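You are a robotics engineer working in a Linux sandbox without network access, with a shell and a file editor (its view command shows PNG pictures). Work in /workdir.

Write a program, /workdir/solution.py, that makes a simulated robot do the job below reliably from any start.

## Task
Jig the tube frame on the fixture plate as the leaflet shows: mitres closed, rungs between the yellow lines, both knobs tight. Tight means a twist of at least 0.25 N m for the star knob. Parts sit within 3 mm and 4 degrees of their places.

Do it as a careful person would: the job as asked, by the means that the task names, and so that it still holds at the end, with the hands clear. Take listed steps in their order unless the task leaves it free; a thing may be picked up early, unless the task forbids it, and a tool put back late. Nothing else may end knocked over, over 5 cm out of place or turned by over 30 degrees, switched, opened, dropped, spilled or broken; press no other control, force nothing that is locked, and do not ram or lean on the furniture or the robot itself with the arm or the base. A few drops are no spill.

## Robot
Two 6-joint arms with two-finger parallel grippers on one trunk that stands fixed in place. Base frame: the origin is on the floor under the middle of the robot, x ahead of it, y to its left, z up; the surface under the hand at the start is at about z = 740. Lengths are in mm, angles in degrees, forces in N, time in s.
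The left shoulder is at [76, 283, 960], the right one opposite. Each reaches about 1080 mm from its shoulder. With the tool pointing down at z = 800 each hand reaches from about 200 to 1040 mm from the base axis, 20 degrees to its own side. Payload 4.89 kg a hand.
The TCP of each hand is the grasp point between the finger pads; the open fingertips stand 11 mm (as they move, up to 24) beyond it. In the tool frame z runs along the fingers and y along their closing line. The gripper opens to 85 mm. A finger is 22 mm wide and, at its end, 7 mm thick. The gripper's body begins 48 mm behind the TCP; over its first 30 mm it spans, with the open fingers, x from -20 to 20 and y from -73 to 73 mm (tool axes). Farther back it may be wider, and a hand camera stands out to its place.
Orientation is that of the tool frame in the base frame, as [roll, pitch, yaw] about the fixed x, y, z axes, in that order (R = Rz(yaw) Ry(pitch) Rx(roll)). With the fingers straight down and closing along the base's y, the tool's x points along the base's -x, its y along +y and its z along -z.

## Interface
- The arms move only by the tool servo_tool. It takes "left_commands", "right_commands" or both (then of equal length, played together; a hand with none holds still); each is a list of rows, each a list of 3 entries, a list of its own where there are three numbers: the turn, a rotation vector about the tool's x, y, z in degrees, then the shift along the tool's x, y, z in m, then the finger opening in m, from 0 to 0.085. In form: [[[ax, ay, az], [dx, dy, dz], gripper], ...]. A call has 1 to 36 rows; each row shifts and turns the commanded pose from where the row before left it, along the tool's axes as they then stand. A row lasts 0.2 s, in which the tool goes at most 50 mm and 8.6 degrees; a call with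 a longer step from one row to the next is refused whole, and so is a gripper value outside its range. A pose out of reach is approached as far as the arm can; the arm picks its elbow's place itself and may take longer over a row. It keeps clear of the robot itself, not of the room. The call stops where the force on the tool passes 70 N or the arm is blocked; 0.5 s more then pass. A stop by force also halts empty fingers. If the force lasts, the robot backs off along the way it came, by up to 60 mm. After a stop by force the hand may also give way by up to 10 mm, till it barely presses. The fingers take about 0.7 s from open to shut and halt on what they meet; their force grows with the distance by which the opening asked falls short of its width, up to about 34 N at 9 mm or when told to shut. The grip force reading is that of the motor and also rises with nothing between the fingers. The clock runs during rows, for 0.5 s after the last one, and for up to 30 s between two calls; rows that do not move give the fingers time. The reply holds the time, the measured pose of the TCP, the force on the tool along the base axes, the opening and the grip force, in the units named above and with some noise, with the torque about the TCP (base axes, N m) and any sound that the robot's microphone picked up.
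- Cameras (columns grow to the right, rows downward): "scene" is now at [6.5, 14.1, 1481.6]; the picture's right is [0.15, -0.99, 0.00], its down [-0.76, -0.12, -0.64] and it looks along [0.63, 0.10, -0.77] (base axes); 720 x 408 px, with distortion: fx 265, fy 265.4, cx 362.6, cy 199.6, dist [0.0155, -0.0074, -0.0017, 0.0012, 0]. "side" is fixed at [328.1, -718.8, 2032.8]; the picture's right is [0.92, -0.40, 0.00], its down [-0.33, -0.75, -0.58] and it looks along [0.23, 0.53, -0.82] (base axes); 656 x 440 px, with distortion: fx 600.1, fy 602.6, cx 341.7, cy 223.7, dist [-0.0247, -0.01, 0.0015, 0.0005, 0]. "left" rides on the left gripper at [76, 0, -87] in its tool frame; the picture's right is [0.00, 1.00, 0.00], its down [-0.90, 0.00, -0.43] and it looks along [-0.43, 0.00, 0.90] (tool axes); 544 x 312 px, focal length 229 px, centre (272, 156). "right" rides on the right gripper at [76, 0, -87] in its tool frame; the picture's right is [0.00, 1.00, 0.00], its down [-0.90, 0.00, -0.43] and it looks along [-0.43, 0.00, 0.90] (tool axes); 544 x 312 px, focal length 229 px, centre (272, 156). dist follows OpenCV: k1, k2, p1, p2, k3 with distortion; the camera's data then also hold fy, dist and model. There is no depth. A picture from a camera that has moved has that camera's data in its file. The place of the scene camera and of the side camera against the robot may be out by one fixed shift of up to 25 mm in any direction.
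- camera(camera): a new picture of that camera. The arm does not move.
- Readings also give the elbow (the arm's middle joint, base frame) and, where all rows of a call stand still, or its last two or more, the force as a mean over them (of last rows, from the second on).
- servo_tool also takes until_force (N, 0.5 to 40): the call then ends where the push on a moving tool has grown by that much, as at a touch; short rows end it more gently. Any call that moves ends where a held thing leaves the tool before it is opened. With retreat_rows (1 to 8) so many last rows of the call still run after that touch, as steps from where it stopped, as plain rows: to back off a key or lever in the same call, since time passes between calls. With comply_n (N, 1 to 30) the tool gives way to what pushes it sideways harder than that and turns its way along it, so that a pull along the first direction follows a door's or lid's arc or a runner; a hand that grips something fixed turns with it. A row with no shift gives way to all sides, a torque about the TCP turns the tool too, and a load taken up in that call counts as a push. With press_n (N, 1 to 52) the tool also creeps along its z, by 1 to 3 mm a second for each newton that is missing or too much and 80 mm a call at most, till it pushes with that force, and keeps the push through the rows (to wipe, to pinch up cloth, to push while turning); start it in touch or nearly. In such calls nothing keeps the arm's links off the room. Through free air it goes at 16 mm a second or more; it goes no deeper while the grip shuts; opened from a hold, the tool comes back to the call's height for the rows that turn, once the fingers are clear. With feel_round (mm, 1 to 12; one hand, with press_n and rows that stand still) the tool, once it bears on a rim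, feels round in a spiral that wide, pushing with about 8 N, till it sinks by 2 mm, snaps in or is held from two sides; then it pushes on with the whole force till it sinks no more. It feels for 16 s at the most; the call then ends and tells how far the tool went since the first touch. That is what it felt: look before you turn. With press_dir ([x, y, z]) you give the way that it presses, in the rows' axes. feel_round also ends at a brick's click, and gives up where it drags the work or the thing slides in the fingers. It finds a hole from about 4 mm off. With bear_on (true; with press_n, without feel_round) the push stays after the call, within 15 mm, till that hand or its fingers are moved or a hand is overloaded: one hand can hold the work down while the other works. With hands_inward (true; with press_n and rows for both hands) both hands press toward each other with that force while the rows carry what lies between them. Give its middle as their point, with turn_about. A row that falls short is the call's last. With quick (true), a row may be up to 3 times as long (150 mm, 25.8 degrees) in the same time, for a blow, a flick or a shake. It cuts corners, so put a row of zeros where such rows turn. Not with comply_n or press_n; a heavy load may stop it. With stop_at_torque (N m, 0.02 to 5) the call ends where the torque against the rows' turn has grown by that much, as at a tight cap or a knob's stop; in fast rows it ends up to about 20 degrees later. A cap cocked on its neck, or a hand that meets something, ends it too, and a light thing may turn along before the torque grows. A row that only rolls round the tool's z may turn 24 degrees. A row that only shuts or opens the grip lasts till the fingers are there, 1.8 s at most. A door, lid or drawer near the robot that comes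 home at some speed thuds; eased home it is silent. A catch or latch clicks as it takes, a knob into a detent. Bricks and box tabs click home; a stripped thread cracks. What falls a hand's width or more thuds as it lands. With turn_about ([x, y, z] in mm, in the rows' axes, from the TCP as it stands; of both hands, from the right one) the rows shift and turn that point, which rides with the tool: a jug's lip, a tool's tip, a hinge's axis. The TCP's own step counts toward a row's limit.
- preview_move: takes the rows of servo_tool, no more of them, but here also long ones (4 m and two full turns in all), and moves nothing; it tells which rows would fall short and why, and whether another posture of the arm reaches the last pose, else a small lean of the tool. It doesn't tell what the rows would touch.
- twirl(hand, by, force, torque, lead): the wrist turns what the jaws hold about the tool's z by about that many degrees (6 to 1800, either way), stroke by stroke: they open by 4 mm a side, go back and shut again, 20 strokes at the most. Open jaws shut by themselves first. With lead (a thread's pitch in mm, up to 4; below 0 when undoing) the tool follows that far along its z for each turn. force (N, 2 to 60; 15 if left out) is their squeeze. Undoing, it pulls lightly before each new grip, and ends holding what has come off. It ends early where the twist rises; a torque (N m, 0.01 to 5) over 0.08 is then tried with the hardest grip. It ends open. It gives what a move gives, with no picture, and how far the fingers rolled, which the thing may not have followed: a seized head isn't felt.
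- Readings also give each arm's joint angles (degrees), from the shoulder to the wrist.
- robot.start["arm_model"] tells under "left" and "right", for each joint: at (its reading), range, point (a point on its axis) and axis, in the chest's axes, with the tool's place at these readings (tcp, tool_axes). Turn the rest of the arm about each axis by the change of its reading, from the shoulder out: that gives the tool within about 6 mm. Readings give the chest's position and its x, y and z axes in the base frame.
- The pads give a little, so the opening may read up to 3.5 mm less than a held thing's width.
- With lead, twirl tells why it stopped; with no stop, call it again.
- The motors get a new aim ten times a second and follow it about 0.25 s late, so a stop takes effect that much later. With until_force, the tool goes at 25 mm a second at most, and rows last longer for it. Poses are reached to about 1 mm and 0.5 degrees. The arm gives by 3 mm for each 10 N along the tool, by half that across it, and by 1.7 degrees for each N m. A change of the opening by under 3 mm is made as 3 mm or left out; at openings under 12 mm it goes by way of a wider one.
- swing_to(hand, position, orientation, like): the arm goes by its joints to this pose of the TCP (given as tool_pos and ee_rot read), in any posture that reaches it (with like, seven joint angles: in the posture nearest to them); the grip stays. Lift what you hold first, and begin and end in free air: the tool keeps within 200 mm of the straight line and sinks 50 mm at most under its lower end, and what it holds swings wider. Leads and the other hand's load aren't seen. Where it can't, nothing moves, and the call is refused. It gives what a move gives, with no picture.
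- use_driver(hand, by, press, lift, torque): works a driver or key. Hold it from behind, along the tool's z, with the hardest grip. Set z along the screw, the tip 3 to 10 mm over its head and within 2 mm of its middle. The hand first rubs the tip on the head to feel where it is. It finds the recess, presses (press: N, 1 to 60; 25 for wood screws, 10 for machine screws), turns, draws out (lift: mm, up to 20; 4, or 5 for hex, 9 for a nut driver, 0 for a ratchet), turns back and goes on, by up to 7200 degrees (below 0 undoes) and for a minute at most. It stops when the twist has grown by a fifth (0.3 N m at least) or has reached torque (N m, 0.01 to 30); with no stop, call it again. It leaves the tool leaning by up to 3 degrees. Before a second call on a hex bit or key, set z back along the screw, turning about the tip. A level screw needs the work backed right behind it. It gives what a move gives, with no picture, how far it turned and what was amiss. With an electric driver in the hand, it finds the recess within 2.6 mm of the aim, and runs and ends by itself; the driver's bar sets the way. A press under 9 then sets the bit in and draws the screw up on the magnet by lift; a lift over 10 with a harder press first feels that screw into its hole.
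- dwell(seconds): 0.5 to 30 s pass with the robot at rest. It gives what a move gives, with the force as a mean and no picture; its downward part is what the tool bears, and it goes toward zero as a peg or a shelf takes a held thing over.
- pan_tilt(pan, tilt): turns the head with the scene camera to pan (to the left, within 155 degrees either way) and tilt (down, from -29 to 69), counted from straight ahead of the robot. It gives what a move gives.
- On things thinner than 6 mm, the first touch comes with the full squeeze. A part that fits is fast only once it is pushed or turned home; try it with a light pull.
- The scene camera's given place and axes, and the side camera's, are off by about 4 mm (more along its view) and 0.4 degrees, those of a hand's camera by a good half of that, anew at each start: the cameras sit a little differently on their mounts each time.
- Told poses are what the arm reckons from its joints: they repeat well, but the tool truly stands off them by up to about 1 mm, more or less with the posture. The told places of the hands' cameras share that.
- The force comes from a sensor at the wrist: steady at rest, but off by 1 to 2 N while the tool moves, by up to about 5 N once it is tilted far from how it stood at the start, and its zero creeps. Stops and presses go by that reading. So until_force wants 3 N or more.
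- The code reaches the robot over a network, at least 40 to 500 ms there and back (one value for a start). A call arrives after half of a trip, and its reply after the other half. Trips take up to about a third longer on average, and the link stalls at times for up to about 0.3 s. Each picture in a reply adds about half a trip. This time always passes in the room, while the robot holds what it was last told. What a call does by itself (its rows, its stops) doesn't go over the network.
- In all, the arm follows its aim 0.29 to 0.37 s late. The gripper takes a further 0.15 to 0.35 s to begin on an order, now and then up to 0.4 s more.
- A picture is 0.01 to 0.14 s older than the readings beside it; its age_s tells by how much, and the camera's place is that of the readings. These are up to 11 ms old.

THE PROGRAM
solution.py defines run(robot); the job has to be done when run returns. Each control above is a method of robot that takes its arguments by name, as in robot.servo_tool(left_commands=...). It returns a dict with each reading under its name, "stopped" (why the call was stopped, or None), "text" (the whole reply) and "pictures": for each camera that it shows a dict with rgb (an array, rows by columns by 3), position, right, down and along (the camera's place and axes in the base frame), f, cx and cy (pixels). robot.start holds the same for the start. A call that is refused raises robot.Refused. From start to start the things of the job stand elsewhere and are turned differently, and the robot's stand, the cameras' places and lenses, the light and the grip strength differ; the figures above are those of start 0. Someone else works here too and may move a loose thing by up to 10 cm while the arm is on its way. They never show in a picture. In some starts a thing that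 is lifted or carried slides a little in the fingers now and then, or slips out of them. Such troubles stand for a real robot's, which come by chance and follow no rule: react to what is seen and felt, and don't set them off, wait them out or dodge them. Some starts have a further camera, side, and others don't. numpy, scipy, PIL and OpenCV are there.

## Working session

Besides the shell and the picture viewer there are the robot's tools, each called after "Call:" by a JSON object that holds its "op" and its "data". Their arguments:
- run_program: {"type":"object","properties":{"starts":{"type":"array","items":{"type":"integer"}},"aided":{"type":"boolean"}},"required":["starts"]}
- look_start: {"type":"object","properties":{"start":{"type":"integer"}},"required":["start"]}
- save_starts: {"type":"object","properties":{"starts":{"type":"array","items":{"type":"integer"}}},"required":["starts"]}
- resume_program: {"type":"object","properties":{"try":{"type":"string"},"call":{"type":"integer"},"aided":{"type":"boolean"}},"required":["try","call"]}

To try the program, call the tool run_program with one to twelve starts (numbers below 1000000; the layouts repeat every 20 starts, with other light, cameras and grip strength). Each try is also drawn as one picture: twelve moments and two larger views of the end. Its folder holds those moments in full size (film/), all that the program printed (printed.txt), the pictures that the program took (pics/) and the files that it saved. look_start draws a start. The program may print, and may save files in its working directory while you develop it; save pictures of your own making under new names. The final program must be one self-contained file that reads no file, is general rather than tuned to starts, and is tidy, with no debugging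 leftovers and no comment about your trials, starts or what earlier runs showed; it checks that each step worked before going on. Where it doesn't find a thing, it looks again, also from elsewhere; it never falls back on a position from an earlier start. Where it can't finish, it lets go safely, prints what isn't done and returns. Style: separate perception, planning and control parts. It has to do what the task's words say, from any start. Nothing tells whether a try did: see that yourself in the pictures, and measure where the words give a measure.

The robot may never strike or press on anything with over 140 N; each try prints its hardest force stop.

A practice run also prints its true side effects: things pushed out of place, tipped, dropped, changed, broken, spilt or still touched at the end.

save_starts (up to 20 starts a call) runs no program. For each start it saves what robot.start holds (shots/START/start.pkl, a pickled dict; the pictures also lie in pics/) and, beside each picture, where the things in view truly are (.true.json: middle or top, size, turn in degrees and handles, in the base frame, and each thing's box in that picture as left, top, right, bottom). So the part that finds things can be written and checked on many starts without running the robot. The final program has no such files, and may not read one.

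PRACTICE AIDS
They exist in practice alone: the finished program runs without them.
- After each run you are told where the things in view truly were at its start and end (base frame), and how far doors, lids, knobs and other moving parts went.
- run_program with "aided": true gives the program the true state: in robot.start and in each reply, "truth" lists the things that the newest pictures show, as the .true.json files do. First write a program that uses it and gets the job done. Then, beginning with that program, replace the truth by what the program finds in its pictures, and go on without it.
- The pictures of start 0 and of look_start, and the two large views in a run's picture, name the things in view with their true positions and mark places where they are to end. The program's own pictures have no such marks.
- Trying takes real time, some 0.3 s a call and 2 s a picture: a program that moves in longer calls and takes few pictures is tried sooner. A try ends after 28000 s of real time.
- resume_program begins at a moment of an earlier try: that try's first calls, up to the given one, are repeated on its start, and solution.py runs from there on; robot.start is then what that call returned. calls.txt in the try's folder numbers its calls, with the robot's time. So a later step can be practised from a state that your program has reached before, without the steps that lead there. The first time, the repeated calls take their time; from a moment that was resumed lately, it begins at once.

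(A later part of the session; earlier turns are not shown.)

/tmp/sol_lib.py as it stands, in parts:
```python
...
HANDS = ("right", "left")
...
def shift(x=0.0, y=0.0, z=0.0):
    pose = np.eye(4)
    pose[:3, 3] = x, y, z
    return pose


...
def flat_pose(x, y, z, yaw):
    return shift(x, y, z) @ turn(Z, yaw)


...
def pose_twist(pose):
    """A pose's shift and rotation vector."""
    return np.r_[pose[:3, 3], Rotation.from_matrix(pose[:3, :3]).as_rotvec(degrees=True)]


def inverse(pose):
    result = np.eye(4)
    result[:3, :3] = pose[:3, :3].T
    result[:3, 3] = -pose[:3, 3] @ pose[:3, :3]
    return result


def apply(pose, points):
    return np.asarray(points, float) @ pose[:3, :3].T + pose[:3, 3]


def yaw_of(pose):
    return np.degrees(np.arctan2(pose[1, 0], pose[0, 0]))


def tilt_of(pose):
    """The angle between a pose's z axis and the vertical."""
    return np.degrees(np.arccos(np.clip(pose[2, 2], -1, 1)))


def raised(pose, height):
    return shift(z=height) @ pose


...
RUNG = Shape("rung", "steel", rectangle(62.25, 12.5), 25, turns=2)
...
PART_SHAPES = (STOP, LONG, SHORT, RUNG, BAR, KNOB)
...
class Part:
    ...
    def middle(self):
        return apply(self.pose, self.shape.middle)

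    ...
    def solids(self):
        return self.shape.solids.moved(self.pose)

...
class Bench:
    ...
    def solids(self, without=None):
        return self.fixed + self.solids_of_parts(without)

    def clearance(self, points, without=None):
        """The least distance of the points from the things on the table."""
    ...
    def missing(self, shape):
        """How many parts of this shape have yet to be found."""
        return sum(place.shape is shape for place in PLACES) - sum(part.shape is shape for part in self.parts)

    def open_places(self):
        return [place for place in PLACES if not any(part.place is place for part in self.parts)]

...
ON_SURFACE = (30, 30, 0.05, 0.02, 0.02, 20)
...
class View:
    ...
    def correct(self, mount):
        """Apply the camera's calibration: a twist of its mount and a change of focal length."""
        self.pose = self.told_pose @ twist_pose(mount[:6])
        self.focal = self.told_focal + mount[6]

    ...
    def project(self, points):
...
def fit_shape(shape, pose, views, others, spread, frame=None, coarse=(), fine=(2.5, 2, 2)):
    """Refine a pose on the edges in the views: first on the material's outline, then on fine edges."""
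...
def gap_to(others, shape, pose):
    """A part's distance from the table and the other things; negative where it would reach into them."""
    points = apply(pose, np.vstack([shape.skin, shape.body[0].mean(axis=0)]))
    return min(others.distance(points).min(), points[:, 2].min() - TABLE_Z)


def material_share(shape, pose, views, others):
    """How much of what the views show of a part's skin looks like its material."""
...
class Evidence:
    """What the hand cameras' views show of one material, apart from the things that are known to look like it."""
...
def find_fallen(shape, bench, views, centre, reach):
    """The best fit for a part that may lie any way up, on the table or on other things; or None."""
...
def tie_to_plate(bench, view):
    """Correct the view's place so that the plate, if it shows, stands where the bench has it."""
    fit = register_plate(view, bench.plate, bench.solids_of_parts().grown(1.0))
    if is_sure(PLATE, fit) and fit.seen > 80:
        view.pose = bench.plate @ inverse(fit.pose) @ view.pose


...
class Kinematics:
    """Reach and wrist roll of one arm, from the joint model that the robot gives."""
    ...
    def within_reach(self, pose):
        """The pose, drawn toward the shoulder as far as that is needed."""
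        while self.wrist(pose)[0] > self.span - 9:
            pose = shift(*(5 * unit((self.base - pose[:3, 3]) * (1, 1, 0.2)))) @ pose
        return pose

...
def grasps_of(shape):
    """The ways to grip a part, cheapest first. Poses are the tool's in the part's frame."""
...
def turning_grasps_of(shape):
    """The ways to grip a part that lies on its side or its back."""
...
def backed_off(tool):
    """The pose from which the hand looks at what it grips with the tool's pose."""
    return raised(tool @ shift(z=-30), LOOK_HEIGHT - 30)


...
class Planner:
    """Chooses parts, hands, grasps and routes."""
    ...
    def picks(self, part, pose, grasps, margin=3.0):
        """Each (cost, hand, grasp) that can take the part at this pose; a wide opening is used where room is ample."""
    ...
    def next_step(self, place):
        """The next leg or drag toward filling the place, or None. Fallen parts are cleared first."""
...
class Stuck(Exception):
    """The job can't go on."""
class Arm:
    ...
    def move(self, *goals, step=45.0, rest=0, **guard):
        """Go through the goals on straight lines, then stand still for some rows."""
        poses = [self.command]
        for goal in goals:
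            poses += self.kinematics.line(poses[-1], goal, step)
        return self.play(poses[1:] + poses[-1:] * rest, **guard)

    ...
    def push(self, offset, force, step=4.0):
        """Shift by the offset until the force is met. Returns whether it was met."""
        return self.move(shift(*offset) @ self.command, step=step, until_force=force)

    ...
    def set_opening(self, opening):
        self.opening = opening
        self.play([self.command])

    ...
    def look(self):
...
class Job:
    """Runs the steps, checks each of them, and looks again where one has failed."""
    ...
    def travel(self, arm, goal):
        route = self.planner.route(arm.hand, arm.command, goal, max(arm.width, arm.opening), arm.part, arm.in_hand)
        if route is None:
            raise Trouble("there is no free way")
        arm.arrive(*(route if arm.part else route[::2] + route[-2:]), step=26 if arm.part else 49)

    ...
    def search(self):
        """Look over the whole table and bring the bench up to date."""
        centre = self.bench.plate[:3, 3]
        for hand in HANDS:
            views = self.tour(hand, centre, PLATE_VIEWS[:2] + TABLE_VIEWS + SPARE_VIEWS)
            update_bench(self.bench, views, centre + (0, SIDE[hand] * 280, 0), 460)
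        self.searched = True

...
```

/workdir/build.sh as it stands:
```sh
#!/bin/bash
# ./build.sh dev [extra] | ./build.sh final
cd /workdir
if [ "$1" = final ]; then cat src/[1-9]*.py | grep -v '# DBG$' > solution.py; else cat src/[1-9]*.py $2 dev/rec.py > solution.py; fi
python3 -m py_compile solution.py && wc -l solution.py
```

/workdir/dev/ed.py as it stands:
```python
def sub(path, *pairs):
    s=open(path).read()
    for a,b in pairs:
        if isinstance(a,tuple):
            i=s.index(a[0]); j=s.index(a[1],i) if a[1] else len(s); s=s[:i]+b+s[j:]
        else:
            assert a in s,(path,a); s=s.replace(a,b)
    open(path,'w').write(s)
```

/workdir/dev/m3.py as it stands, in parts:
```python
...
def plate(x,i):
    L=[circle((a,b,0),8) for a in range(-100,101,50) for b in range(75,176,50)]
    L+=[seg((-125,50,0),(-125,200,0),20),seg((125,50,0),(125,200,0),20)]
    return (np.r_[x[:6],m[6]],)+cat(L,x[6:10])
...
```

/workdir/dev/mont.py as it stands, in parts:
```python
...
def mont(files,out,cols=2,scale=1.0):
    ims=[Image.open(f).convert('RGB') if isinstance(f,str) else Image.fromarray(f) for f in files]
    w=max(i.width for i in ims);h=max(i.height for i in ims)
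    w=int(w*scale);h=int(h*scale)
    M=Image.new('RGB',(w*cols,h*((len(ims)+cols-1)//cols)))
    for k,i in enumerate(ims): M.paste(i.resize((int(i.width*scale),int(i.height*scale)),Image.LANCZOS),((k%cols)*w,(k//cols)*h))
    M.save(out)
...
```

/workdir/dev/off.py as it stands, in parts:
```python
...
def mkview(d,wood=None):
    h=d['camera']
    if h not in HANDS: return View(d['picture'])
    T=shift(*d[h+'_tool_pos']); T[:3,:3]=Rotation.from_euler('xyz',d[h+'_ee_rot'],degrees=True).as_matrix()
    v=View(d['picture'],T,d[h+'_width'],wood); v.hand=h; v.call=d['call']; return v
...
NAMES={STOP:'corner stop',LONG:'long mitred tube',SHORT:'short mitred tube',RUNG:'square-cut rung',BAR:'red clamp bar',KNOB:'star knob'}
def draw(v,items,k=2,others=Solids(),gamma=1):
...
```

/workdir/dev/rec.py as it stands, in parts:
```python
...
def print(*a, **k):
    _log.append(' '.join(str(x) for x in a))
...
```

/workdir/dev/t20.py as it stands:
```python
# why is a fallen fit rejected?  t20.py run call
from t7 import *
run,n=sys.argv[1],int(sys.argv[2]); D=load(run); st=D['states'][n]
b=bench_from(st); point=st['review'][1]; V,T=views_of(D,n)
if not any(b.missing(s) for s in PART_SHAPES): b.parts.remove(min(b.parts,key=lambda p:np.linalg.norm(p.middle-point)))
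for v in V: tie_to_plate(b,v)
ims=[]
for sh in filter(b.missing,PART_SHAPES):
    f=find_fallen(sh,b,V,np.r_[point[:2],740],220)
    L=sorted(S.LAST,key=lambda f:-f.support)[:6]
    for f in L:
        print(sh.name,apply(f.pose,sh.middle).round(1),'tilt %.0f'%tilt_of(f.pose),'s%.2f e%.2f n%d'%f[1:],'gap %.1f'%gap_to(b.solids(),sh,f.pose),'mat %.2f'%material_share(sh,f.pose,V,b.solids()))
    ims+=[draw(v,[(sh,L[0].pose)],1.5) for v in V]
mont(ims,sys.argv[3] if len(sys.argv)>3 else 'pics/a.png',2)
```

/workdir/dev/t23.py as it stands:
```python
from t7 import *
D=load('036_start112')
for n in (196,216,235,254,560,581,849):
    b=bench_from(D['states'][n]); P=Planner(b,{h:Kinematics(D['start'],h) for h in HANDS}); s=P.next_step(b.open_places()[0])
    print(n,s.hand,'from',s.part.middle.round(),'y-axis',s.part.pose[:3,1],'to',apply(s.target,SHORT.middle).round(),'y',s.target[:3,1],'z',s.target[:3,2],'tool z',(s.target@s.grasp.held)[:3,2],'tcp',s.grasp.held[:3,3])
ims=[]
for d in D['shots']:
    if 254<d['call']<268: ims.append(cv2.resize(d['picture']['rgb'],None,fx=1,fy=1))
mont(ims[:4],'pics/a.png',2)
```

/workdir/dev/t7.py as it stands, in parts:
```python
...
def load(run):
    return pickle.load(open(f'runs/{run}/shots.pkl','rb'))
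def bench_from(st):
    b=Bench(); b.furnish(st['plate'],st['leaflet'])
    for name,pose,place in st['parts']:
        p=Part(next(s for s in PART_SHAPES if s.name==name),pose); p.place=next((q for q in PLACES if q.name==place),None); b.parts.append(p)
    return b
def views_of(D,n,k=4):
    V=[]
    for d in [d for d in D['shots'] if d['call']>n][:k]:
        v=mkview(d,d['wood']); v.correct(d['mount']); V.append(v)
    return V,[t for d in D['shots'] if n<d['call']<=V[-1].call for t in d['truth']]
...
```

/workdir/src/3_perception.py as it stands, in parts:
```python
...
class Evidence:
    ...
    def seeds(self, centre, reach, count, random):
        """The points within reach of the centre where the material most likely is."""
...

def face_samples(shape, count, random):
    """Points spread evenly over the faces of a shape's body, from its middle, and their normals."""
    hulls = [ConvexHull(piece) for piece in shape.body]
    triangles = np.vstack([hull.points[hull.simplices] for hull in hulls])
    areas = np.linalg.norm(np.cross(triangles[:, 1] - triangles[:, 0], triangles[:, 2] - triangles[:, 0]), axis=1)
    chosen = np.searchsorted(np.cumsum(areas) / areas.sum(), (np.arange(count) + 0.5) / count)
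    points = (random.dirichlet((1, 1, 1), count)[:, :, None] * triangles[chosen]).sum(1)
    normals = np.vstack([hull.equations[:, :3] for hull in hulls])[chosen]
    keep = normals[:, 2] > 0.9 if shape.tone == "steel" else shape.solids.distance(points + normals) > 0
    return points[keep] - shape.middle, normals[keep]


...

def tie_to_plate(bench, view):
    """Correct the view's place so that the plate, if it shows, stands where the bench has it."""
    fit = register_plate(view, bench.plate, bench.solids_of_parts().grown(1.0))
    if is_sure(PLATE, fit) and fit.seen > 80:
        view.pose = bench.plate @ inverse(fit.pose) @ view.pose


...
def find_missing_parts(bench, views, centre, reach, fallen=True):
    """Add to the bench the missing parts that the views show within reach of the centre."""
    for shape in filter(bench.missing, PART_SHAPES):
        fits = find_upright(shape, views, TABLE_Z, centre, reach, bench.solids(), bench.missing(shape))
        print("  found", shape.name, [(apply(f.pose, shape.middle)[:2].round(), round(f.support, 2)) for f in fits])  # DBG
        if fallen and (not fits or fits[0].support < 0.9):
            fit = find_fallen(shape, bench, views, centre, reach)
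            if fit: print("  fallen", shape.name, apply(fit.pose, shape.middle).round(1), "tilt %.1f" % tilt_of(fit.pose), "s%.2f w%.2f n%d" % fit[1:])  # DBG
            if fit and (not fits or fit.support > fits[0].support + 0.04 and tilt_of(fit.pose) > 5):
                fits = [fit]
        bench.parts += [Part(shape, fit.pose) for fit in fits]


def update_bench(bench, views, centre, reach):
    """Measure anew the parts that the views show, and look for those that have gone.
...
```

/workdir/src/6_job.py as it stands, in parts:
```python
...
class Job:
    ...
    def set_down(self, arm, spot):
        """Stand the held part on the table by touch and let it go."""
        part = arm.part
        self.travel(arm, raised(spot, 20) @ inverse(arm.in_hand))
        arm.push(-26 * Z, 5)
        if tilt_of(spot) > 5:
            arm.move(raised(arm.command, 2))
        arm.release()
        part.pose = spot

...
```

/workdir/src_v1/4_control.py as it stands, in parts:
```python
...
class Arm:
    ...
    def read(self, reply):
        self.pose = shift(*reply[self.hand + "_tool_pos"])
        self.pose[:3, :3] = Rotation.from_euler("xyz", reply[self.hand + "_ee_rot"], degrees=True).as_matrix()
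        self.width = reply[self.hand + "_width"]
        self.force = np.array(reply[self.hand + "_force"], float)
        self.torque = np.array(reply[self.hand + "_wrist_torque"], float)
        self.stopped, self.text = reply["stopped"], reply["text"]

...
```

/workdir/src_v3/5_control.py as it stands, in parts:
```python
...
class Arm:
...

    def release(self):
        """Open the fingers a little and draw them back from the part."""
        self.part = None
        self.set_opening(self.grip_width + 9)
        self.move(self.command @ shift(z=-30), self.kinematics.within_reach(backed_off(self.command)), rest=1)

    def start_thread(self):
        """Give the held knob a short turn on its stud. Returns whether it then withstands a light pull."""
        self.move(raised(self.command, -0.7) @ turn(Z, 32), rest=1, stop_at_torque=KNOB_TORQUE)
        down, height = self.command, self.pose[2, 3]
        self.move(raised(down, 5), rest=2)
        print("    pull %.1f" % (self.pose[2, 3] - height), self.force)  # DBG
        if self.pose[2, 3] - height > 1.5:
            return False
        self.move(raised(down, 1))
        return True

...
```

View /workdir/pics/a.png

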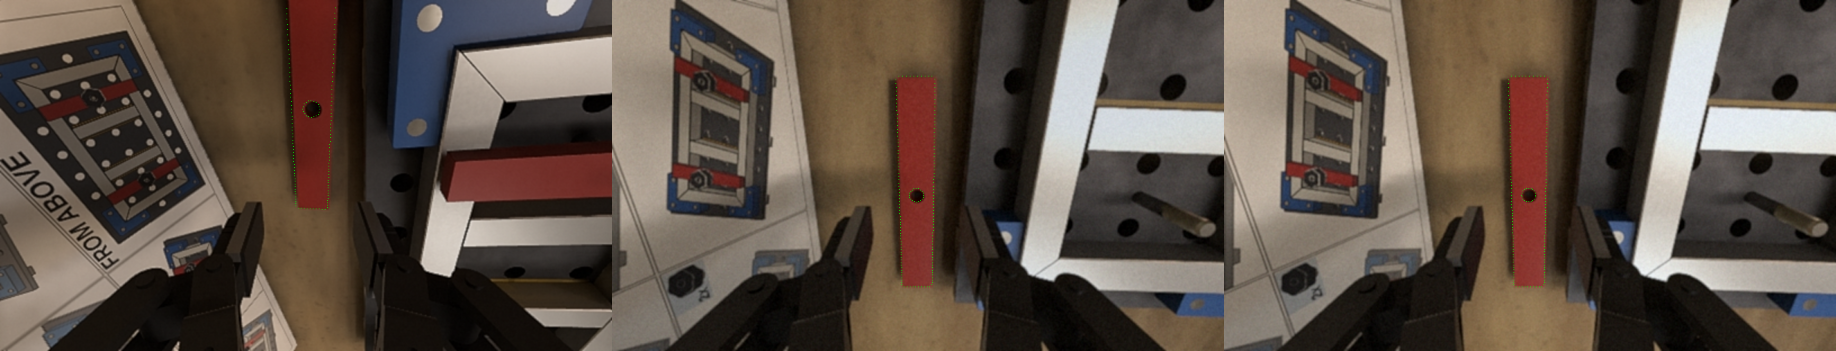

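```bash
cd /workdir && sed -i "s/b=bench_from(D\['states'\]\[n\])/b=bench_from(D['states'][max(k for k in D['states'] if k<=n and 'review' not in D['states'][k])])/" dev/t23.py && python3 dev/t23.py; sed -n 258,266p runs/036_start112/calls.txt | tr '\n' ';'; ls runs/036_start112/film | head -20 | tr '\n' ' '
```

```text
196 right from [572. 218. 752.] y-axis [ 0.01 -0.01 -1.  ] to [510.   0. 757.] y [ 0.73 -0.42 -0.54] z [ 0.47 -0.27  0.84] tool z [ 0.73 -0.42 -0.54] tcp [ 25.   -28.59 -12.5 ]
216 left from [521.  -7. 752.] y-axis [ 0.02  0.   -1.  ] to [510. -90. 757.] y [ 0.73  0.42 -0.54] z [0.47 0.27 0.84] tool z [ 0.73  0.42 -0.54] tcp [ 25.   -28.59 -12.5 ]
235 left from [526. -83. 752.] y-axis [ 0.04  0.02 -1.  ] to [510. -90. 757.] y [ 0.73  0.42 -0.54] z [0.47 0.27 0.84] tool z [ 0.73  0.42 -0.54] tcp [ 25.   -28.59 -12.5 ]
254 left from [523. -83. 752.] y-axis [ 0.04  0.01 -1.  ] to [510. -90. 757.] y [ 0.73  0.42 -0.54] z [0.47 0.27 0.84] tool z [ 0.73  0.42 -0.54] tcp [ 25.   -28.59 -12.5 ]
560 right from [524. -82. 752.] y-axis [ 0.04  0.02 -1.  ] to [510.   0. 757.] y [ 0.73 -0.42 -0.54] z [ 0.47 -0.27  0.84] tool z [ 0.73 -0.42 -0.54] tcp [-25.   -28.59 -12.5 ]
581 left from [520.  -5. 752.] y-axis [ 0.01  0.01 -1.  ] to [510. -90. 757.] y [ 0.73  0.42 -0.54] z [0.47 0.27 0.84] tool z [ 0.73  0.42 -0.54] tcp [ 25.   -28.59 -12.5 ]
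849 right from [520. -83. 752.] y-axis [ 0.04  0.02 -1.  ] to [510.   0. 757.] y [ 0.73 -0.42 -0.54] z [ 0.47 -0.27  0.84] tool z [ 0.73 -0.42 -0.54] tcp [-25.   -28.59 -12.5 ]
258 545.7 s servo_tool;259 547.7 s servo_tool;260 547.7 s camera;261 550.6 s servo_tool;262 552.8 s servo_tool;263 553.7 s servo_tool;264 555.0 s servo_tool;265 556.6 s servo_tool;266 560.3 s servo_tool;00_0s.png 01_49s.png 02_154s.png 03_243s.png 04_387s.png 05_748s.png 06_924s.png 07_1280s.png 08_1576s.png 09_1946s.png 10_2673s.png 11_2998s.png 
```

```bash
cd /workdir && cat dev/resume.py | head -20; cat > dev/t_tip.py <<'EOF'

def _tell(arm, what):
    arm.look()
    t = min((t for t in _rec.shots[-1]['truth'] if t['name'].split()[-1] in ('tube', 'bar')), key=lambda t: np.linalg.norm(np.array(t['centre']) - arm.pose[:3, 3]))
    print('   TIP', what, t['centre'], t.get('tilt'), 'tcp z %.1f w %.1f' % (arm.pose[2, 3], arm.width), arm.force)
_variant = [0]
def _set_down(self, arm, spot):
    part = arm.part; k = _variant[0]; _variant[0] += 1
    if k > 1: raise Stuck('enough')
    self.travel(arm, raised(spot, 20) @ inverse(arm.in_hand)); _tell(arm, 'above')
    arm.push(-26 * Z, 5); _tell(arm, 'touch')
    if k == 0:
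        arm.move(raised(arm.command, 2)); _tell(arm, 'rise')
    arm.part = None
    arm.set_opening(arm.grip_width + (9, 4)[k]); _tell(arm, 'open')
    for i in range(3):
        arm.move(arm.command @ shift(z=-4), rest=1); _tell(arm, 'back')
    arm.move(arm.command @ shift(z=-20), arm.kinematics.within_reach(backed_off(arm.command)), rest=1); _tell(arm, 'away')
    part.pose = spot
Job.set_down = _set_down
EOF
python3 dev/resume.py 036_start112 254 dev/t_tip.py
```

```text
import sys,pickle,base64,subprocess
run,call=sys.argv[1],int(sys.argv[2])
subprocess.run(['./build.sh','dev']+sys.argv[3:])
D=pickle.load(open(f'runs/{run}/shots.pkl','rb')); print(sorted(D['states']))
open('solution.py','a').write('import base64\n_restore(_pickle.loads(base64.b64decode(%r)))\n'%base64.b64encode(pickle.dumps(D['states'][call])))
2021 solution.py
[42, 58, 65, 73, 89, 103, 113, 122, 140, 158, 176, 186, 194, 207, 215, 227, 235, 246, 254, 265, 273, 284, 292, 303, 311, 322, 330, 341, 349, 360, 368, 379, 387, 398, 406, 417, 425, 436, 444, 455, 463, 474, 482, 493, 501, 512, 520, 531, 539, 550, 558, 571, 579, 592, 600, 611, 619, 630, 638, 649, 657, 668, 676, 687, 695, 706, 714, 725, 733, 744, 752, 763, 771, 782, 790, 801, 809, 820, 828, 839, 847, 860, 868, 886, 905, 915, 924, 934, 945, 962, 1024, 1042, 1050, 1061, 1069, 1078, 1095, 1106, 1123, 1144, 1155, 1163, 1172, 1184, 1192, 1201, 1212, 1221, 1242]
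```

Call:
{"op": "resume_program", "data": {"try": "036_start112", "call": 254, "aided": true}}

```text
start 112: the program crashed; ended at 812 s after 160 calls; force stops 0; side effects: fj bar0 is still touched; picture: runs/037_start112/film.png
truly, at the start (base frame, mm): corner stop middle [517.0, -178.0, 756.0], turned 160.0 degrees; corner stop middle [513.0, -431.0, 756.0], turned 175.0 degrees; corner stop middle [634.0, -310.0, 756.0], turned -4.0 degrees; corner stop middle [632.0, -431.0, 756.0], turned 12.0 degrees; long mitred tube middle [750.0, 211.0, 752.0], turned 1.0 degrees; short mitred tube middle [663.0, 316.0, 752.0], turned -9.0 degrees; square-cut rung middle [896.0, 307.0, 752.0], turned 0.0 degrees; red clamp bar middle [917.0, 11.0, 746.0], turned -91.0 degrees; long mitred tube middle [770.0, 262.0, 752.0], turned 0.0 degrees; short mitred tube middle [630.0, 381.0, 752.0], turned -2.0 degrees; square-cut rung middle [896.0, 405.0, 752.0], turned 30.0 degrees; red clamp bar middle [903.0, -195.0, 746.0], turned -99.0 degrees; star knob middle [745.0, -394.0, 753.0], turned 39.0 degrees; star knob middle [1017.0, -410.0, 753.0], turned -19.0 degrees
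truly, at the end (base frame, mm): corner stop middle [800.0, -200.0, 766.0], turned -90.0 degrees; corner stop middle [650.0, -200.0, 766.0], turned -180.0 degrees; corner stop middle [800.0, 101.0, 766.0], turned 0.0 degrees; corner stop middle [650.0, 100.0, 766.0], turned 90.0 degrees; long mitred tube middle [801.0, -49.0, 774.0], turned 90.0 degrees; short mitred tube middle [724.0, 99.0, 774.0], turned 180.0 degrees; square-cut rung middle [724.0, 0.0, 774.0], turned 0.0 degrees; red clamp bar middle [916.0, 11.0, 746.0], turned -91.0 degrees; long mitred tube middle [650.0, -50.0, 774.0], turned -90.0 degrees; short mitred tube middle [726.0, -199.0, 774.0], turned -180.0 degrees; square-cut rung middle [725.0, -100.0, 774.0], turned 0.0 degrees; red clamp bar middle [725.0, -149.0, 793.0], turned 180.0 degrees; star knob middle [745.0, -394.0, 753.0], turned 39.0 degrees; star knob middle [1017.0, -410.0, 753.0], turned -19.0 degrees; tube frame leaflet middle [1055.0, 24.0, 873.0], turned -91.0 degrees
Traceback (most recent call last):
  File "solution.py", line 1965, in run
    _run(_rec)
    ~~~~^^^^^^
  File "solution.py", line 1911, in run
    job.withdraw()
    ~~~~~~~~~~~~^^
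  File "solution.py", line 1897, in withdraw
    action(arm)
    ~~~~~~^^^^^
  File "solution.py", line 1831, in let_go
    self.set_down(arm, spot)
    ~~~~~~~~~~~~~^^^^^^^^^^^
  File "solution.py", line 1922, in _set_down
    if k > 1: raise Stuck('enough')
              ^^^^^^^^^^^^^^^^^^^^^
<run_path>.Stuck: enough
```

```bash
cd /workdir && grep "TIP\|^\[\|Stopped\|Error" runs/037_start112/log.txt | cut -c1-140
```

```text
[0] right short tube: left stage cost 10.9 [523. -83. 752.]
   TIP above [509.0, -90.0, 777.0] 144 tcp z 793.0 w 25.2 [-0.3 -2.7 -1.8]
   TIP touch [510.0, -90.0, 757.0] 144 tcp z 772.9 w 25.2 [ 0.3 -3.   0.6]
   TIP rise [510.0, -90.0, 759.0] 144 tcp z 774.7 w 25.2 [-0.2 -3.  -1.6]
   TIP open [523.0, -83.0, 752.0] 90 tcp z 774.9 w 34.3 [-0.4 -2.9 -0.7]
   TIP back [523.0, -83.0, 752.0] 90 tcp z 776.7 w 34.3 [-0.7 -3.4 -0.9]
   TIP back [523.0, -83.0, 752.0] 90 tcp z 778.9 w 34.3 [-1.3 -3.2 -1.1]
   TIP back [523.0, -83.0, 752.0] 90 tcp z 781.5 w 34.3 [-1.2 -3.1 -0.7]
   TIP away [523.0, -83.0, 752.0] 90 tcp z 842.4 w 34.3 [-0.4 -3.  -1.2]
[30] right short tube: left stage cost 10.9 [524. -83. 752.]
   TIP above [509.0, -90.0, 778.0] 145 tcp z 793.0 w 25.2 [-0.3 -2.9 -1.7]
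   TIP touch [509.0, -90.0, 757.0] 145 tcp z 772.4 w 25.2 [-0.6 -3.3  0.6]
   TIP open [507.0, -91.0, 757.0] 151 tcp z 772.5 w 29.2 [-0.1 -3.5 -0.7]
   TIP back [507.0, -92.0, 757.0] 150 tcp z 774.7 w 29.2 [-0.8 -3.4 -1.5]
   TIP back [506.0, -92.0, 757.0] 151 tcp z 776.7 w 29.2 [-0.5 -3.4 -1.3]
   TIP back [501.0, -95.0, 752.0] 180 tcp z 779.1 w 29.2 [-0.7 -3.  -1.4]
   TIP away [501.0, -95.0, 752.0] 180 tcp z 840.1 w 29.2 [-0.6 -3.7 -1.4]
[59] right short tube: right direct cost 0.1 [500. -96. 752.]
[79] left short tube: left direct cost 1.8 [663. 316. 752.]
[97] right rung: left direct cost 0.2 [896. 404. 752.]
[113] left rung: left direct cost 0.1 [896. 306. 752.]
[137] right clamp bar: right direct cost 0.3 [ 903. -196.  746.]
[154] left clamp bar: left stage cost 6.5 [918.  11. 746.]
Stopped, as enough.
```

```bash
cd /workdir && cat > /tmp/e1.py <<'EOF'
import sys; sys.path.insert(0,'/workdir/dev')
from ed import sub
sub('src/5_control.py',
(('''    def release(self):''','''    def start_thread'''),'''    def release(self, leaning=False):
        """Open the fingers a little and draw them back; a leaning part is eased down on the lower finger."""
        self.part = None
        self.set_opening(self.grip_width + (4 if leaning else 9))
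        clear = self.kinematics.within_reach(backed_off(self.command))
        self.move(self.command @ shift(z=-30), clear, step=6 if leaning else 45, rest=1)

'''))
sub('src/6_job.py',
('''        if tilt_of(spot) > 5:
            arm.move(raised(arm.command, 2))
        arm.release()
''','''        arm.release(leaning=5 < tilt_of(spot) < 45)
'''))
EOF
python3 /tmp/e1.py; python3 - <<'EOF'
import pickle
for r in ('036_start113','036_start114'):
    D=pickle.load(open(f'/workdir/runs/{r}/shots.pkl','rb')); print([(k,'review' in s) for k,s in sorted(D['states'].items())][-4:])
EOF
grep "true long\|true square" runs/036_start113/log.txt runs/036_start114/log.txt | tail -4
```

```text
[(203, False), (214, True), (222, False), (285, False)]
[(227, False), (237, True), (245, False), (307, False)]
runs/036_start113/log.txt:       true long mitred tube [732.0, 250.0, 752.0] 0.0 0
runs/036_start114/log.txt:       true long mitred tube [751.0, 99.0, 774.0] 90.0 0
runs/036_start114/log.txt:       true long mitred tube [599.0, 100.0, 774.0] -90.0 0
runs/036_start114/log.txt:       true square-cut rung [888.0, 219.0, 760.0] -77.0 10
```

```bash
cd /workdir && python3 dev/t20.py 036_start114 237 pics/b.png | head -3; python3 dev/t20.py 036_start113 214 pics/c.png | head -3; python3 - <<'EOF'
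import cv2,numpy as np
b=cv2.imread('/workdir/pics/b.png'); c=cv2.imread('/workdir/pics/c.png')
cv2.imwrite('/workdir/pics/a.png',cv2.resize(np.vstack([b,c]),None,fx=.7,fy=.7,interpolation=cv2.INTER_AREA))
EOF
```

```text
rung [693.5 178.3 748.6] tilt 8 s0.79 e0.00 n116 gap -6.3 mat 0.37
rung [690.6 174.7 746.7] tilt 20 s0.79 e0.00 n119 gap -10.5 mat 0.00
rung [695.1 136.6 744.9] tilt 9 s0.59 e0.81 n65 gap -15.1 mat 0.68
long tube [702.2 118.6 748.1] tilt 3 s0.35 e0.74 n417 gap -10.7 mat 0.41
long tube [695.7 128.6 743. ] tilt 11 s0.32 e0.83 n305 gap -23.6 mat 0.37
long tube [696.4 128.6 738.4] tilt 6 s0.26 e0.88 n247 gap -32.0 mat 0.32
```

View /workdir/pics/a.png

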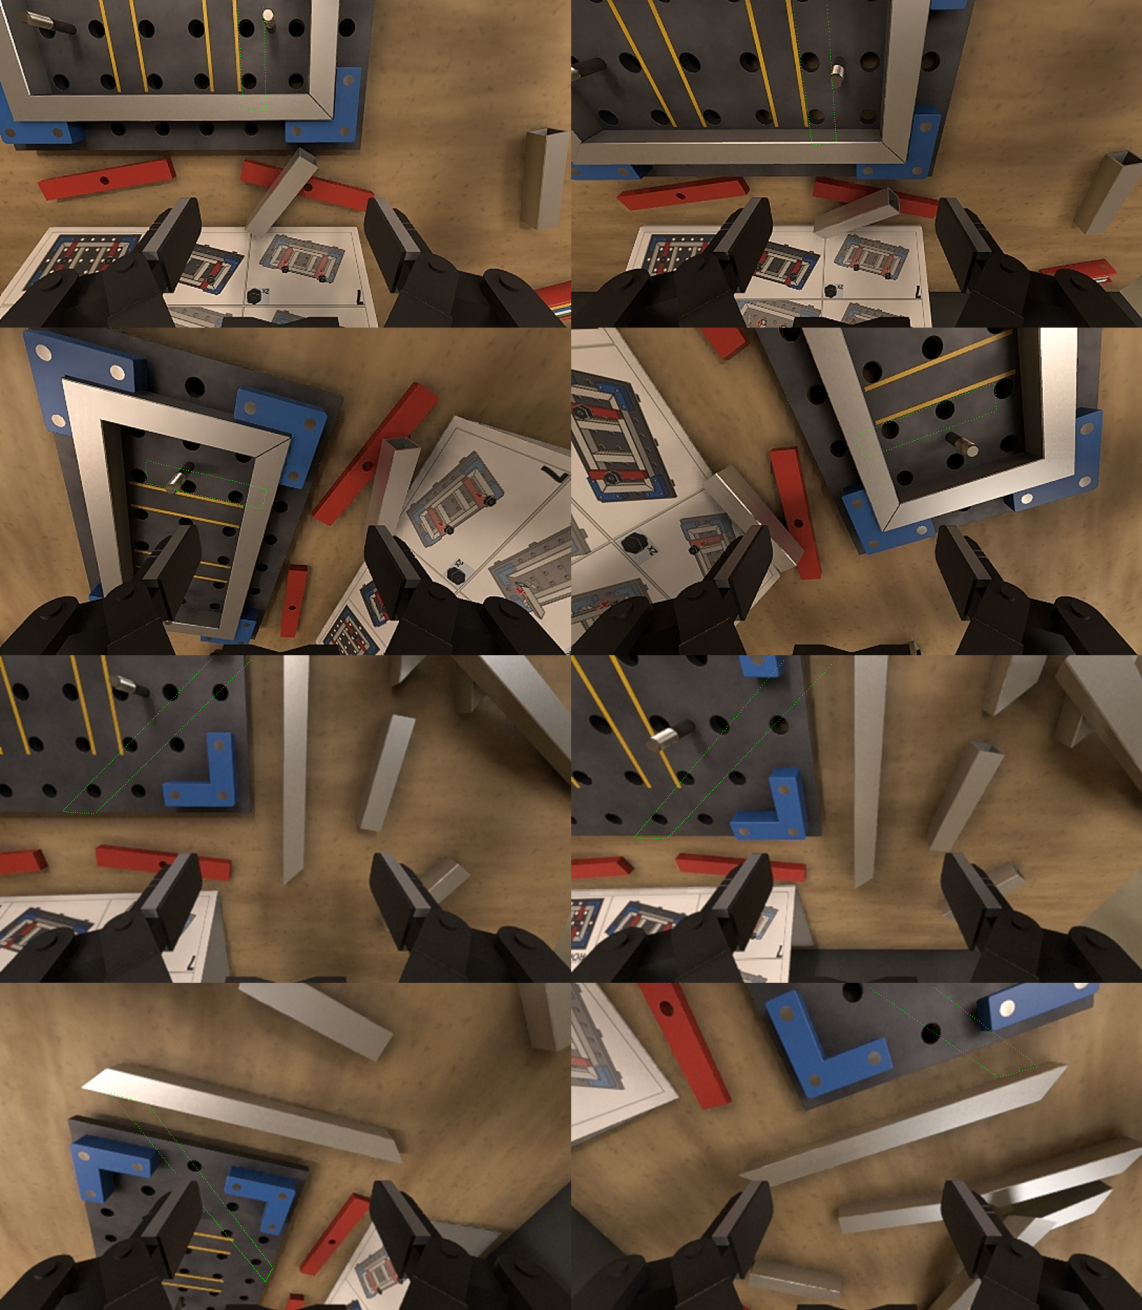

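```bash
cd /workdir && cat > dev/t24.py <<'EOF'
# replay the last search.  t24.py run call shape
from t7 import *
run,n=sys.argv[1],int(sys.argv[2]); sh=globals()[sys.argv[3]]; D=load(run); b=bench_from(D['states'][n])
shots=[d for d in D['shots'] if d['call']>n and d['camera']=='left'][:11]
V=[mkview(d,d['wood']) for d in shots]
for v,d in zip(V,shots): v.correct(d['mount']); tie_to_plate(b,v)
known=[p.middle for p in b.parts if p.shape is sh]
print({tuple(x['centre'])+(x['yaw'],x['tilt']) for d in shots for x in d['truth'] if x['name']==NAMES[sh] and all(np.linalg.norm(k-x['centre'])>8 for k in known)}, [(s.name,b.missing(s)) for s in PART_SHAPES if b.missing(s)])
t=time.time(); f=find_fallen(sh,b,V,b.plate[:3,3]+(0,280,0),460); print('%.0fs'%(time.time()-t), f and f[1:])
L=sorted(S.LAST,key=lambda f:-f.support)[:4]
for f in L: print(sh.name,apply(f.pose,sh.middle).round(1),'yaw %.0f tilt %.0f'%(yaw_of(f.pose),tilt_of(f.pose)),'s%.2f e%.2f n%d'%f[1:],'gap %.1f'%gap_to(b.solids(),sh,f.pose),'mat %.2f'%material_share(sh,f.pose,V,b.solids()))
E=Evidence(V,b,sh.tone); ims=[]
for v,m in list(zip(V,E.maps))[2:8]:
    im=draw(v,[(sh,L[0].pose)],1); im[m>0.05,2]=255; ims.append(im)
mont(ims,sys.argv[4],3)
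EOF
python3 dev/t24.py 036_start113 285 LONG pics/b.png;  python3 dev/t24.py 036_start114 307 RUNG pics/c.png; python3 - <<'EOF'
import cv2,numpy as np
b=cv2.imread('/workdir/pics/b.png'); c=cv2.imread('/workdir/pics/c.png')
cv2.imwrite('/workdir/pics/a.png',cv2.resize(np.vstack([b,c]),None,fx=.85,fy=.85,interpolation=cv2.INTER_AREA))
EOF
```

```text
{(704.0, 502.0, 769.0, 56.0, 90)} [('long tube', 1), ('short tube', 1), ('rung', 1)]
6s (0.73147187489107, 0.8888888888888888, 903)
long tube [704.5 503.  768.9] yaw 56 tilt 88 s0.73 e0.89 n903 gap -1.5 mat 0.88
long tube [718.9 524.4 765.7] yaw 56 tilt 92 s0.67 e0.89 n728 gap -8.2 mat 0.85
long tube [690.6 482.5 772. ] yaw 56 tilt 92 s0.48 e0.45 n798 gap -1.4 mat 0.85
long tube [683.1 470.2 773. ] yaw 56 tilt 7 s0.43 e0.33 n905 gap 0.6 mat 0.79
{(888.0, 219.0, 760.0, -77.0, 10)} [('rung', 1)]
6s None
rung [447.3 768.7 739.6] yaw -1 tilt 40 s0.29 e0.10 n339 gap -18.9 mat 0.95
rung [447.3 768.3 741. ] yaw 179 tilt 45 s0.28 e0.05 n339 gap -18.0 mat 0.97
rung [447.3 768.6 739.8] yaw -1 tilt 41 s0.28 e0.05 n339 gap -18.8 mat 0.96
rung [452.1 768.6 740.1] yaw -0 tilt 43 s0.27 e0.04 n348 gap -18.4 mat 0.96
```

View /workdir/pics/a.png

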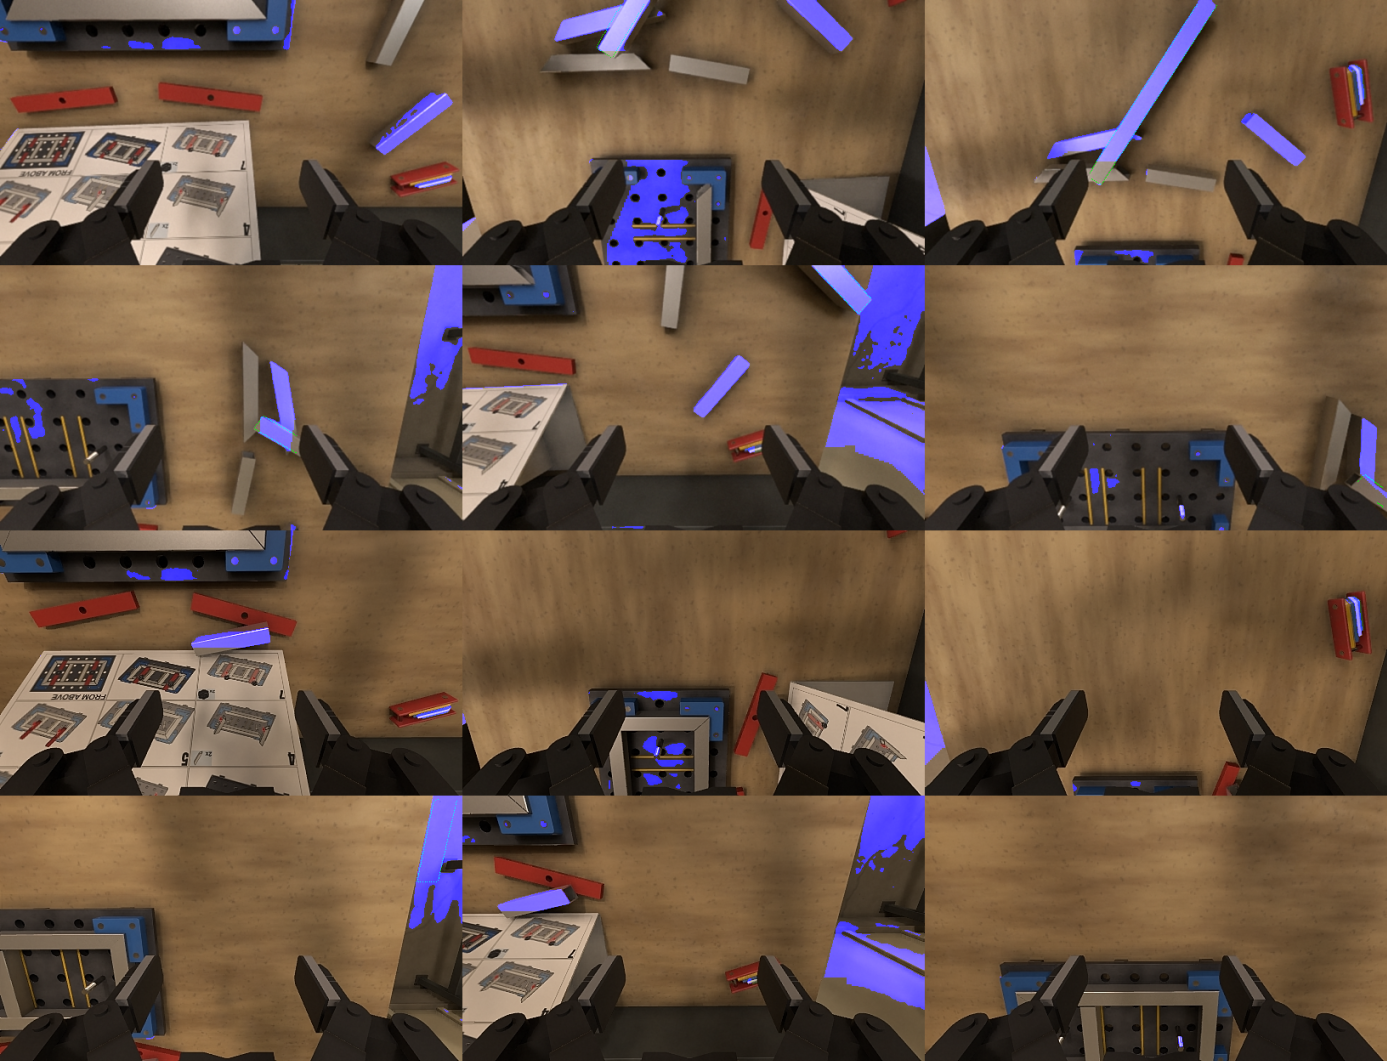

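```bash
cd /workdir && cat > /tmp/e1.py <<'EOF'
import sys; sys.path.insert(0,'/workdir/dev')
from ed import sub
sub('src/3_perception.py',
('''

def face_samples(''','''
    def spots(self, centre, reach, count):
        """The likeliest points for the material that lie well apart."""
        points, spots = self.seeds(centre, reach, 20000, np.random.default_rng(0)), []
        while len(points) and len(spots) < count:
            spots.append(points[0])
            points = points[np.linalg.norm((points - points[0])[:, :2], axis=1) > 100]
        return spots


def face_samples('''),
('''def tie_to_plate(''','''def seek_fallen(shape, bench, views, centre, reach):
    """Look for a fallen part over a whole area, then spot by spot, as sheen or the floor may outdo it; or None."""
    spots = Evidence(views, bench, shape.tone).spots(centre, reach, int(reach / 45))
    areas = [(centre, reach)] + [(spot, 60) for spot in spots]
    return next(filter(None, (find_fallen(shape, bench, views, *area) for area in areas)), None)


def tie_to_plate('''),
('''            fit = find_fallen(shape, bench, views, centre, reach)
            if fit: print''','''            fit = (find_fallen if fits else seek_fallen)(shape, bench, views, centre, reach)
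            if fit: print'''))
EOF
python3 /tmp/e1.py; cat > dev/t25.py <<'EOF'
# replay review (4 views) or the last search (11 views), then plan.  t25.py run call [search]
from t7 import *
import io,contextlib
run,n=sys.argv[1],int(sys.argv[2]); D=load(run); st=D['states'][n]; b=bench_from(st); t=time.time()
if 'review' in st: V,T=views_of(D,n); c,r=np.r_[st['review'][1][:2],740],220
else:
    shots=[d for d in D['shots'] if d['call']>n and d['camera']=='left'][:11]; V=[mkview(d,d['wood']) for d in shots]; c,r=b.plate[:3,3]+(0,280,0),460
    for v,d in zip(V,shots): v.correct(d['mount'])
o=io.StringIO()
with contextlib.redirect_stdout(o): update_bench(b,V,c,r)
print('\n'.join(l for l in o.getvalue().split('\n') if 'fallen' in l or 'found' in l),'%.0fs'%(time.time()-t))
P=Planner(b,{h:Kinematics(D['start'],h) for h in HANDS})
for p in b.parts:
    if p.place is None and not p.on_table:
        print(p.shape.name,p.middle,round(tilt_of(p.pose)),'picks',len(list(P.picks(p,p.pose,grasps_of(p.shape)))),len(list(P.picks(p,p.pose,turning_grasps_of(p.shape),1.5))) if p.shape is not RUNG else '', 'gap',b.clearance(apply(p.pose,p.shape.skin),p))
s=P.next_step(b.open_places()[0]); print(b.open_places()[0].name, s and (type(s).__name__,s.part.middle,s.hand,s.cost))
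EOF
(python3 dev/t25.py 036_start114 237; python3 dev/t25.py 036_start114 307) > /tmp/o1.txt 2>&1 & python3 dev/t25.py 036_start113 285; wait; cat /tmp/o1.txt
```

```text
  found long tube []
  fallen long tube [704.5 503.  769. ] tilt 92.4 s0.72 w0.83 n901
  found short tube [(array([581., 363.]), 0.71)]
  fallen short tube [580.5 362.7 752.4] tilt 1.3 s0.69 w0.74 n660
  found rung [] 135s
long tube [704.45 503.   768.99] 92 picks 0 6 gap 9.556306750696535
near long tube ('Leg', array([704.45, 503.  , 768.99]), 'left', np.float64(11.04849525096476))
  found rung [] 20s
right rung ('Leg', array([842.15, 530.63, 752.44]), 'left', np.float64(0.008418883149727))
  found rung []
  fallen rung [887.8 218.6 759.4] tilt 9.5 s0.82 w1.00 n518 22s
rung [887.8  218.63 759.45] 9 picks 99  gap -0.47269083695255176
left rung ('Leg', array([887.8 , 218.63, 759.45]), 'left', np.float64(5.410596298160418))
```

```bash
cd /workdir && grep "  found" runs/036_start113/log.txt | head -8 | cut -c1-200; cat > dev/t26.py <<'EOF'
from t7 import *
run,n='036_start113',285; D=load(run); b=bench_from(D['states'][n])
shots=[d for d in D['shots'] if d['call']>n and d['camera']=='left'][:11]; V=[mkview(d,d['wood']) for d in shots]
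for v,d in zip(V,shots): v.correct(d['mount'])
print([ (p.shape.name,p.middle.round()) for p in b.parts if p.shape.tone=='steel'])
pose=flat_pose(920,424,765,-38); ims=[]
for tie in (0,1):
  if tie:
    for v in V:
        e=v.pose.copy(); tie_to_plate(b,v); print('  tie',pose_twist(inverse(e)@v.pose))
  f=fit_shape(RUNG,pose,V,b.solids(),ON_SURFACE,coarse=(8,5,3)); print('all',f.pose[:3,3],f[1:])
  for v in V:
    g=fit_shape(RUNG,f.pose,[v],b.solids(),ON_SURFACE,coarse=(5,3))
    if g.seen:
        print(v.call,pose_twist(inverse(f.pose)@g.pose)[[0,1,5]],'s%.2f e%.2f n%d'%g[1:])
        if tie:
            u=v.project(f.pose[None,:3,3])[0].astype(int); im=np.pad(draw(v,[(RUNG,f.pose)],2),((130,130),(130,130),(0,0))); ims.append(im[max(2*u[1],0):max(2*u[1],0)+260,max(2*u[0],0):max(2*u[0],0)+260])
mont([i for i in ims if i.shape[:2]==(260,260)],'pics/a.png',6)
EOF
python3 dev/t26.py
```

```text
  found corner stop [(array([ 597., -468.]), 1.0), (array([ 526., -317.]), 0.86), (array([ 924., -364.]), 0.84), (array([ 669., -279.]), 0.83)]
  found long tube [(array([732., 251.]), 0.86), (array([748., 297.]), 0.8)]
  found short tube [(array([578., 363.]), 0.84), (array([618., 412.]), 0.77)]
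  found rung [(array([918., 419.]), 0.78)]
  found clamp bar [(array([ 877., -162.]), 0.81)]
  found star knob [(array([ 748., -402.]), 0.98), (array([ 762., -286.]), 0.89)]
  found rung []
  found clamp bar [(array([872.,  82.]), 0.95)]
[('long tube', array([750.,  -2., 774.])), ('rung', array([760., 350., 752.])), ('short tube', array([581., 363., 752.]))]
all [919.78 421.42 765.03] (0.7982504599346959, 0.9814814814814815, 698)
310 [2.93 0.87 0.75] s0.92 e1.00 n34
314 [ 1.12  2.12 -0.08] s1.00 e1.00 n116
316 [ 0.61 -0.05  0.03] s1.00 e1.00 n82
318 [-1.15 -0.86 -0.19] s1.00 e1.00 n116
322 [-0.47  1.22 -0.02] s1.00 e1.00 n116
328 [-1.15 -0.81 -0.26] s1.00 e1.00 n116
330 [ 0.31  2.02 -0.04] s1.00 e1.00 n116
  tie [-0.26 -0.2  -0.13 -0.01  0.02  0.01]
  tie [0.18 0.12 0.16 0.02 0.   0.  ]
  tie [-1.31  0.47  0.12 -0.03 -0.07 -0.03]
  tie [ 1.74 -0.38  0.02  0.03  0.13 -0.04]
  tie [0. 0. 0. 0. 0. 0.]
  tie [ 0.87  1.2   0.75 -0.06  0.11 -0.06]
  tie [0. 0. 0. 0. 0. 0.]
  tie [ 1.02 -0.02 -0.13 -0.01  0.07 -0.03]
  tie [0. 0. 0. 0. 0. 0.]
  tie [0. 0. 0. 0. 0. 0.]
  tie [-0.9   1.36  0.22 -0.07 -0.03 -0.06]
all [922.29 420.85 765.02] (0.5576710848498085, 0.5, 698)
310 [ 0.55 -0.09  0.31] s0.92 e1.00 n34
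314 [ 0.45 -0.22 -0.49] s1.00 e1.00 n116
316 [-0.16  1.01 -0.31] s1.00 e1.00 n82
318 [-3.49 -1.93 -0.66] s1.00 e1.00 n116
322 [-2.8   0.14 -0.49] s1.00 e1.00 n116
328 [-3.49 -1.88 -0.72] s1.00 e1.00 n116
330 [-0.18  1.54 -0.37] s1.00 e1.00 n116
```

```bash
cd /workdir && for r in runs/03[456]_*; do python3 - $r <<'EOF'
import sys,re
L=open(sys.argv[1]+'/log.txt').read().split('\n'); s=[float(x) for l in L[:9] if l.startswith('  found') for x in re.findall(r'\), ([0-9.]+)\)',l)]
print(sys.argv[1][5:],len(s),sorted(s)[:3], [re.findall(r'\[(.*?)\]',l)[0] for l in L[:2]] if min(s)<0.8 else '')
EOF
done
```

```text
034_start1 14 [0.83, 0.88, 0.9] 
034_start18 14 [0.78, 0.79, 0.8] [' 0.5  -0.76  1.95 -0.09 -0.11  0.06 -0.22', '-1.15  3.17  2.95  0.05  0.02  0.26 -0.14']
034_start2 14 [0.86, 0.89, 0.9] 
034_start3 14 [0.9, 0.92, 0.92] 
034_start5 14 [0.86, 0.87, 0.87] 
034_start6 14 [0.74, 0.77, 0.8] ['-0.94  0.77 -0.32 -0.18  0.21 -0.13 -0.21', ' 1.83 -2.39  4.92 -0.11 -0.25  0.08 -0.5 ']
035_start100 14 [0.78, 0.86, 0.87] [' 1.09  0.55  1.01 -0.03 -0.32 -0.09 -0.13', '-0.19  1.22  3.24  0.02 -0.15  0.1  -0.41']
035_start101 14 [0.78, 0.86, 0.91] ['-0.54  1.    4.22  0.09 -0.26  0.05 -0.21', '-0.75  2.45 -0.2   0.12 -0.12 -0.07  0.2 ']
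035_start102 14 [0.73, 0.74, 0.78] [' 0.21  1.53  5.82  0.1   0.37 -0.24 -0.13', ' 0.41  0.37 -1.08 -0.03 -0.09 -0.06 -0.68']
035_start103 14 [0.83, 0.86, 0.87] 
035_start104 14 [0.9, 0.93, 0.93] 
035_start105 14 [0.83, 0.84, 0.89] 
035_start106 13 [0.79, 0.81, 0.85] ['-0.25  1.44 -5.86  0.1  -0.2  -0.39 -0.47', '-2.95 -1.71  0.43  0.09  0.1  -0.01 -0.4 ']
035_start107 14 [0.79, 0.89, 0.9] ['-0.17  1.21 -1.71  0.02 -0.27  0.25 -0.82', ' 0.77  1.37  3.19 -0.11 -0.3  -0.18 -0.74']
035_start108 14 [0.77, 0.77, 0.84] ['-0.29  0.12  0.65 -0.18  0.24 -0.19 -0.21', ' 1.76  0.15  1.16 -0.06  0.14 -0.03 -0.05']
035_start109 14 [0.83, 0.88, 0.89] 
036_start110 14 [0.83, 0.86, 0.88] 
036_start111 14 [0.79, 0.84, 0.85] [' 1.46  0.46  4.02 -0.18  0.06 -0.07 -0.03', ' 0.8   1.09  0.7   0.22 -0.01 -0.07 -0.34']
036_start112 14 [0.78, 0.84, 0.85] [' 2.59  1.23  1.73 -0.17 -0.1  -0.02  0.35', ' 2.27  2.31 -4.37  0.09 -0.08  0.01 -0.  ']
036_start113 12 [0.77, 0.78, 0.8] ['-1.95 -0.67  2.76 -0.23  0.1   0.1  -0.12', ' 0.54  1.95  0.75 -0.08 -0.22  0.67 -0.03']
036_start114 14 [0.84, 0.88, 0.92] 
036_start115 14 [0.83, 0.84, 0.87] 
```

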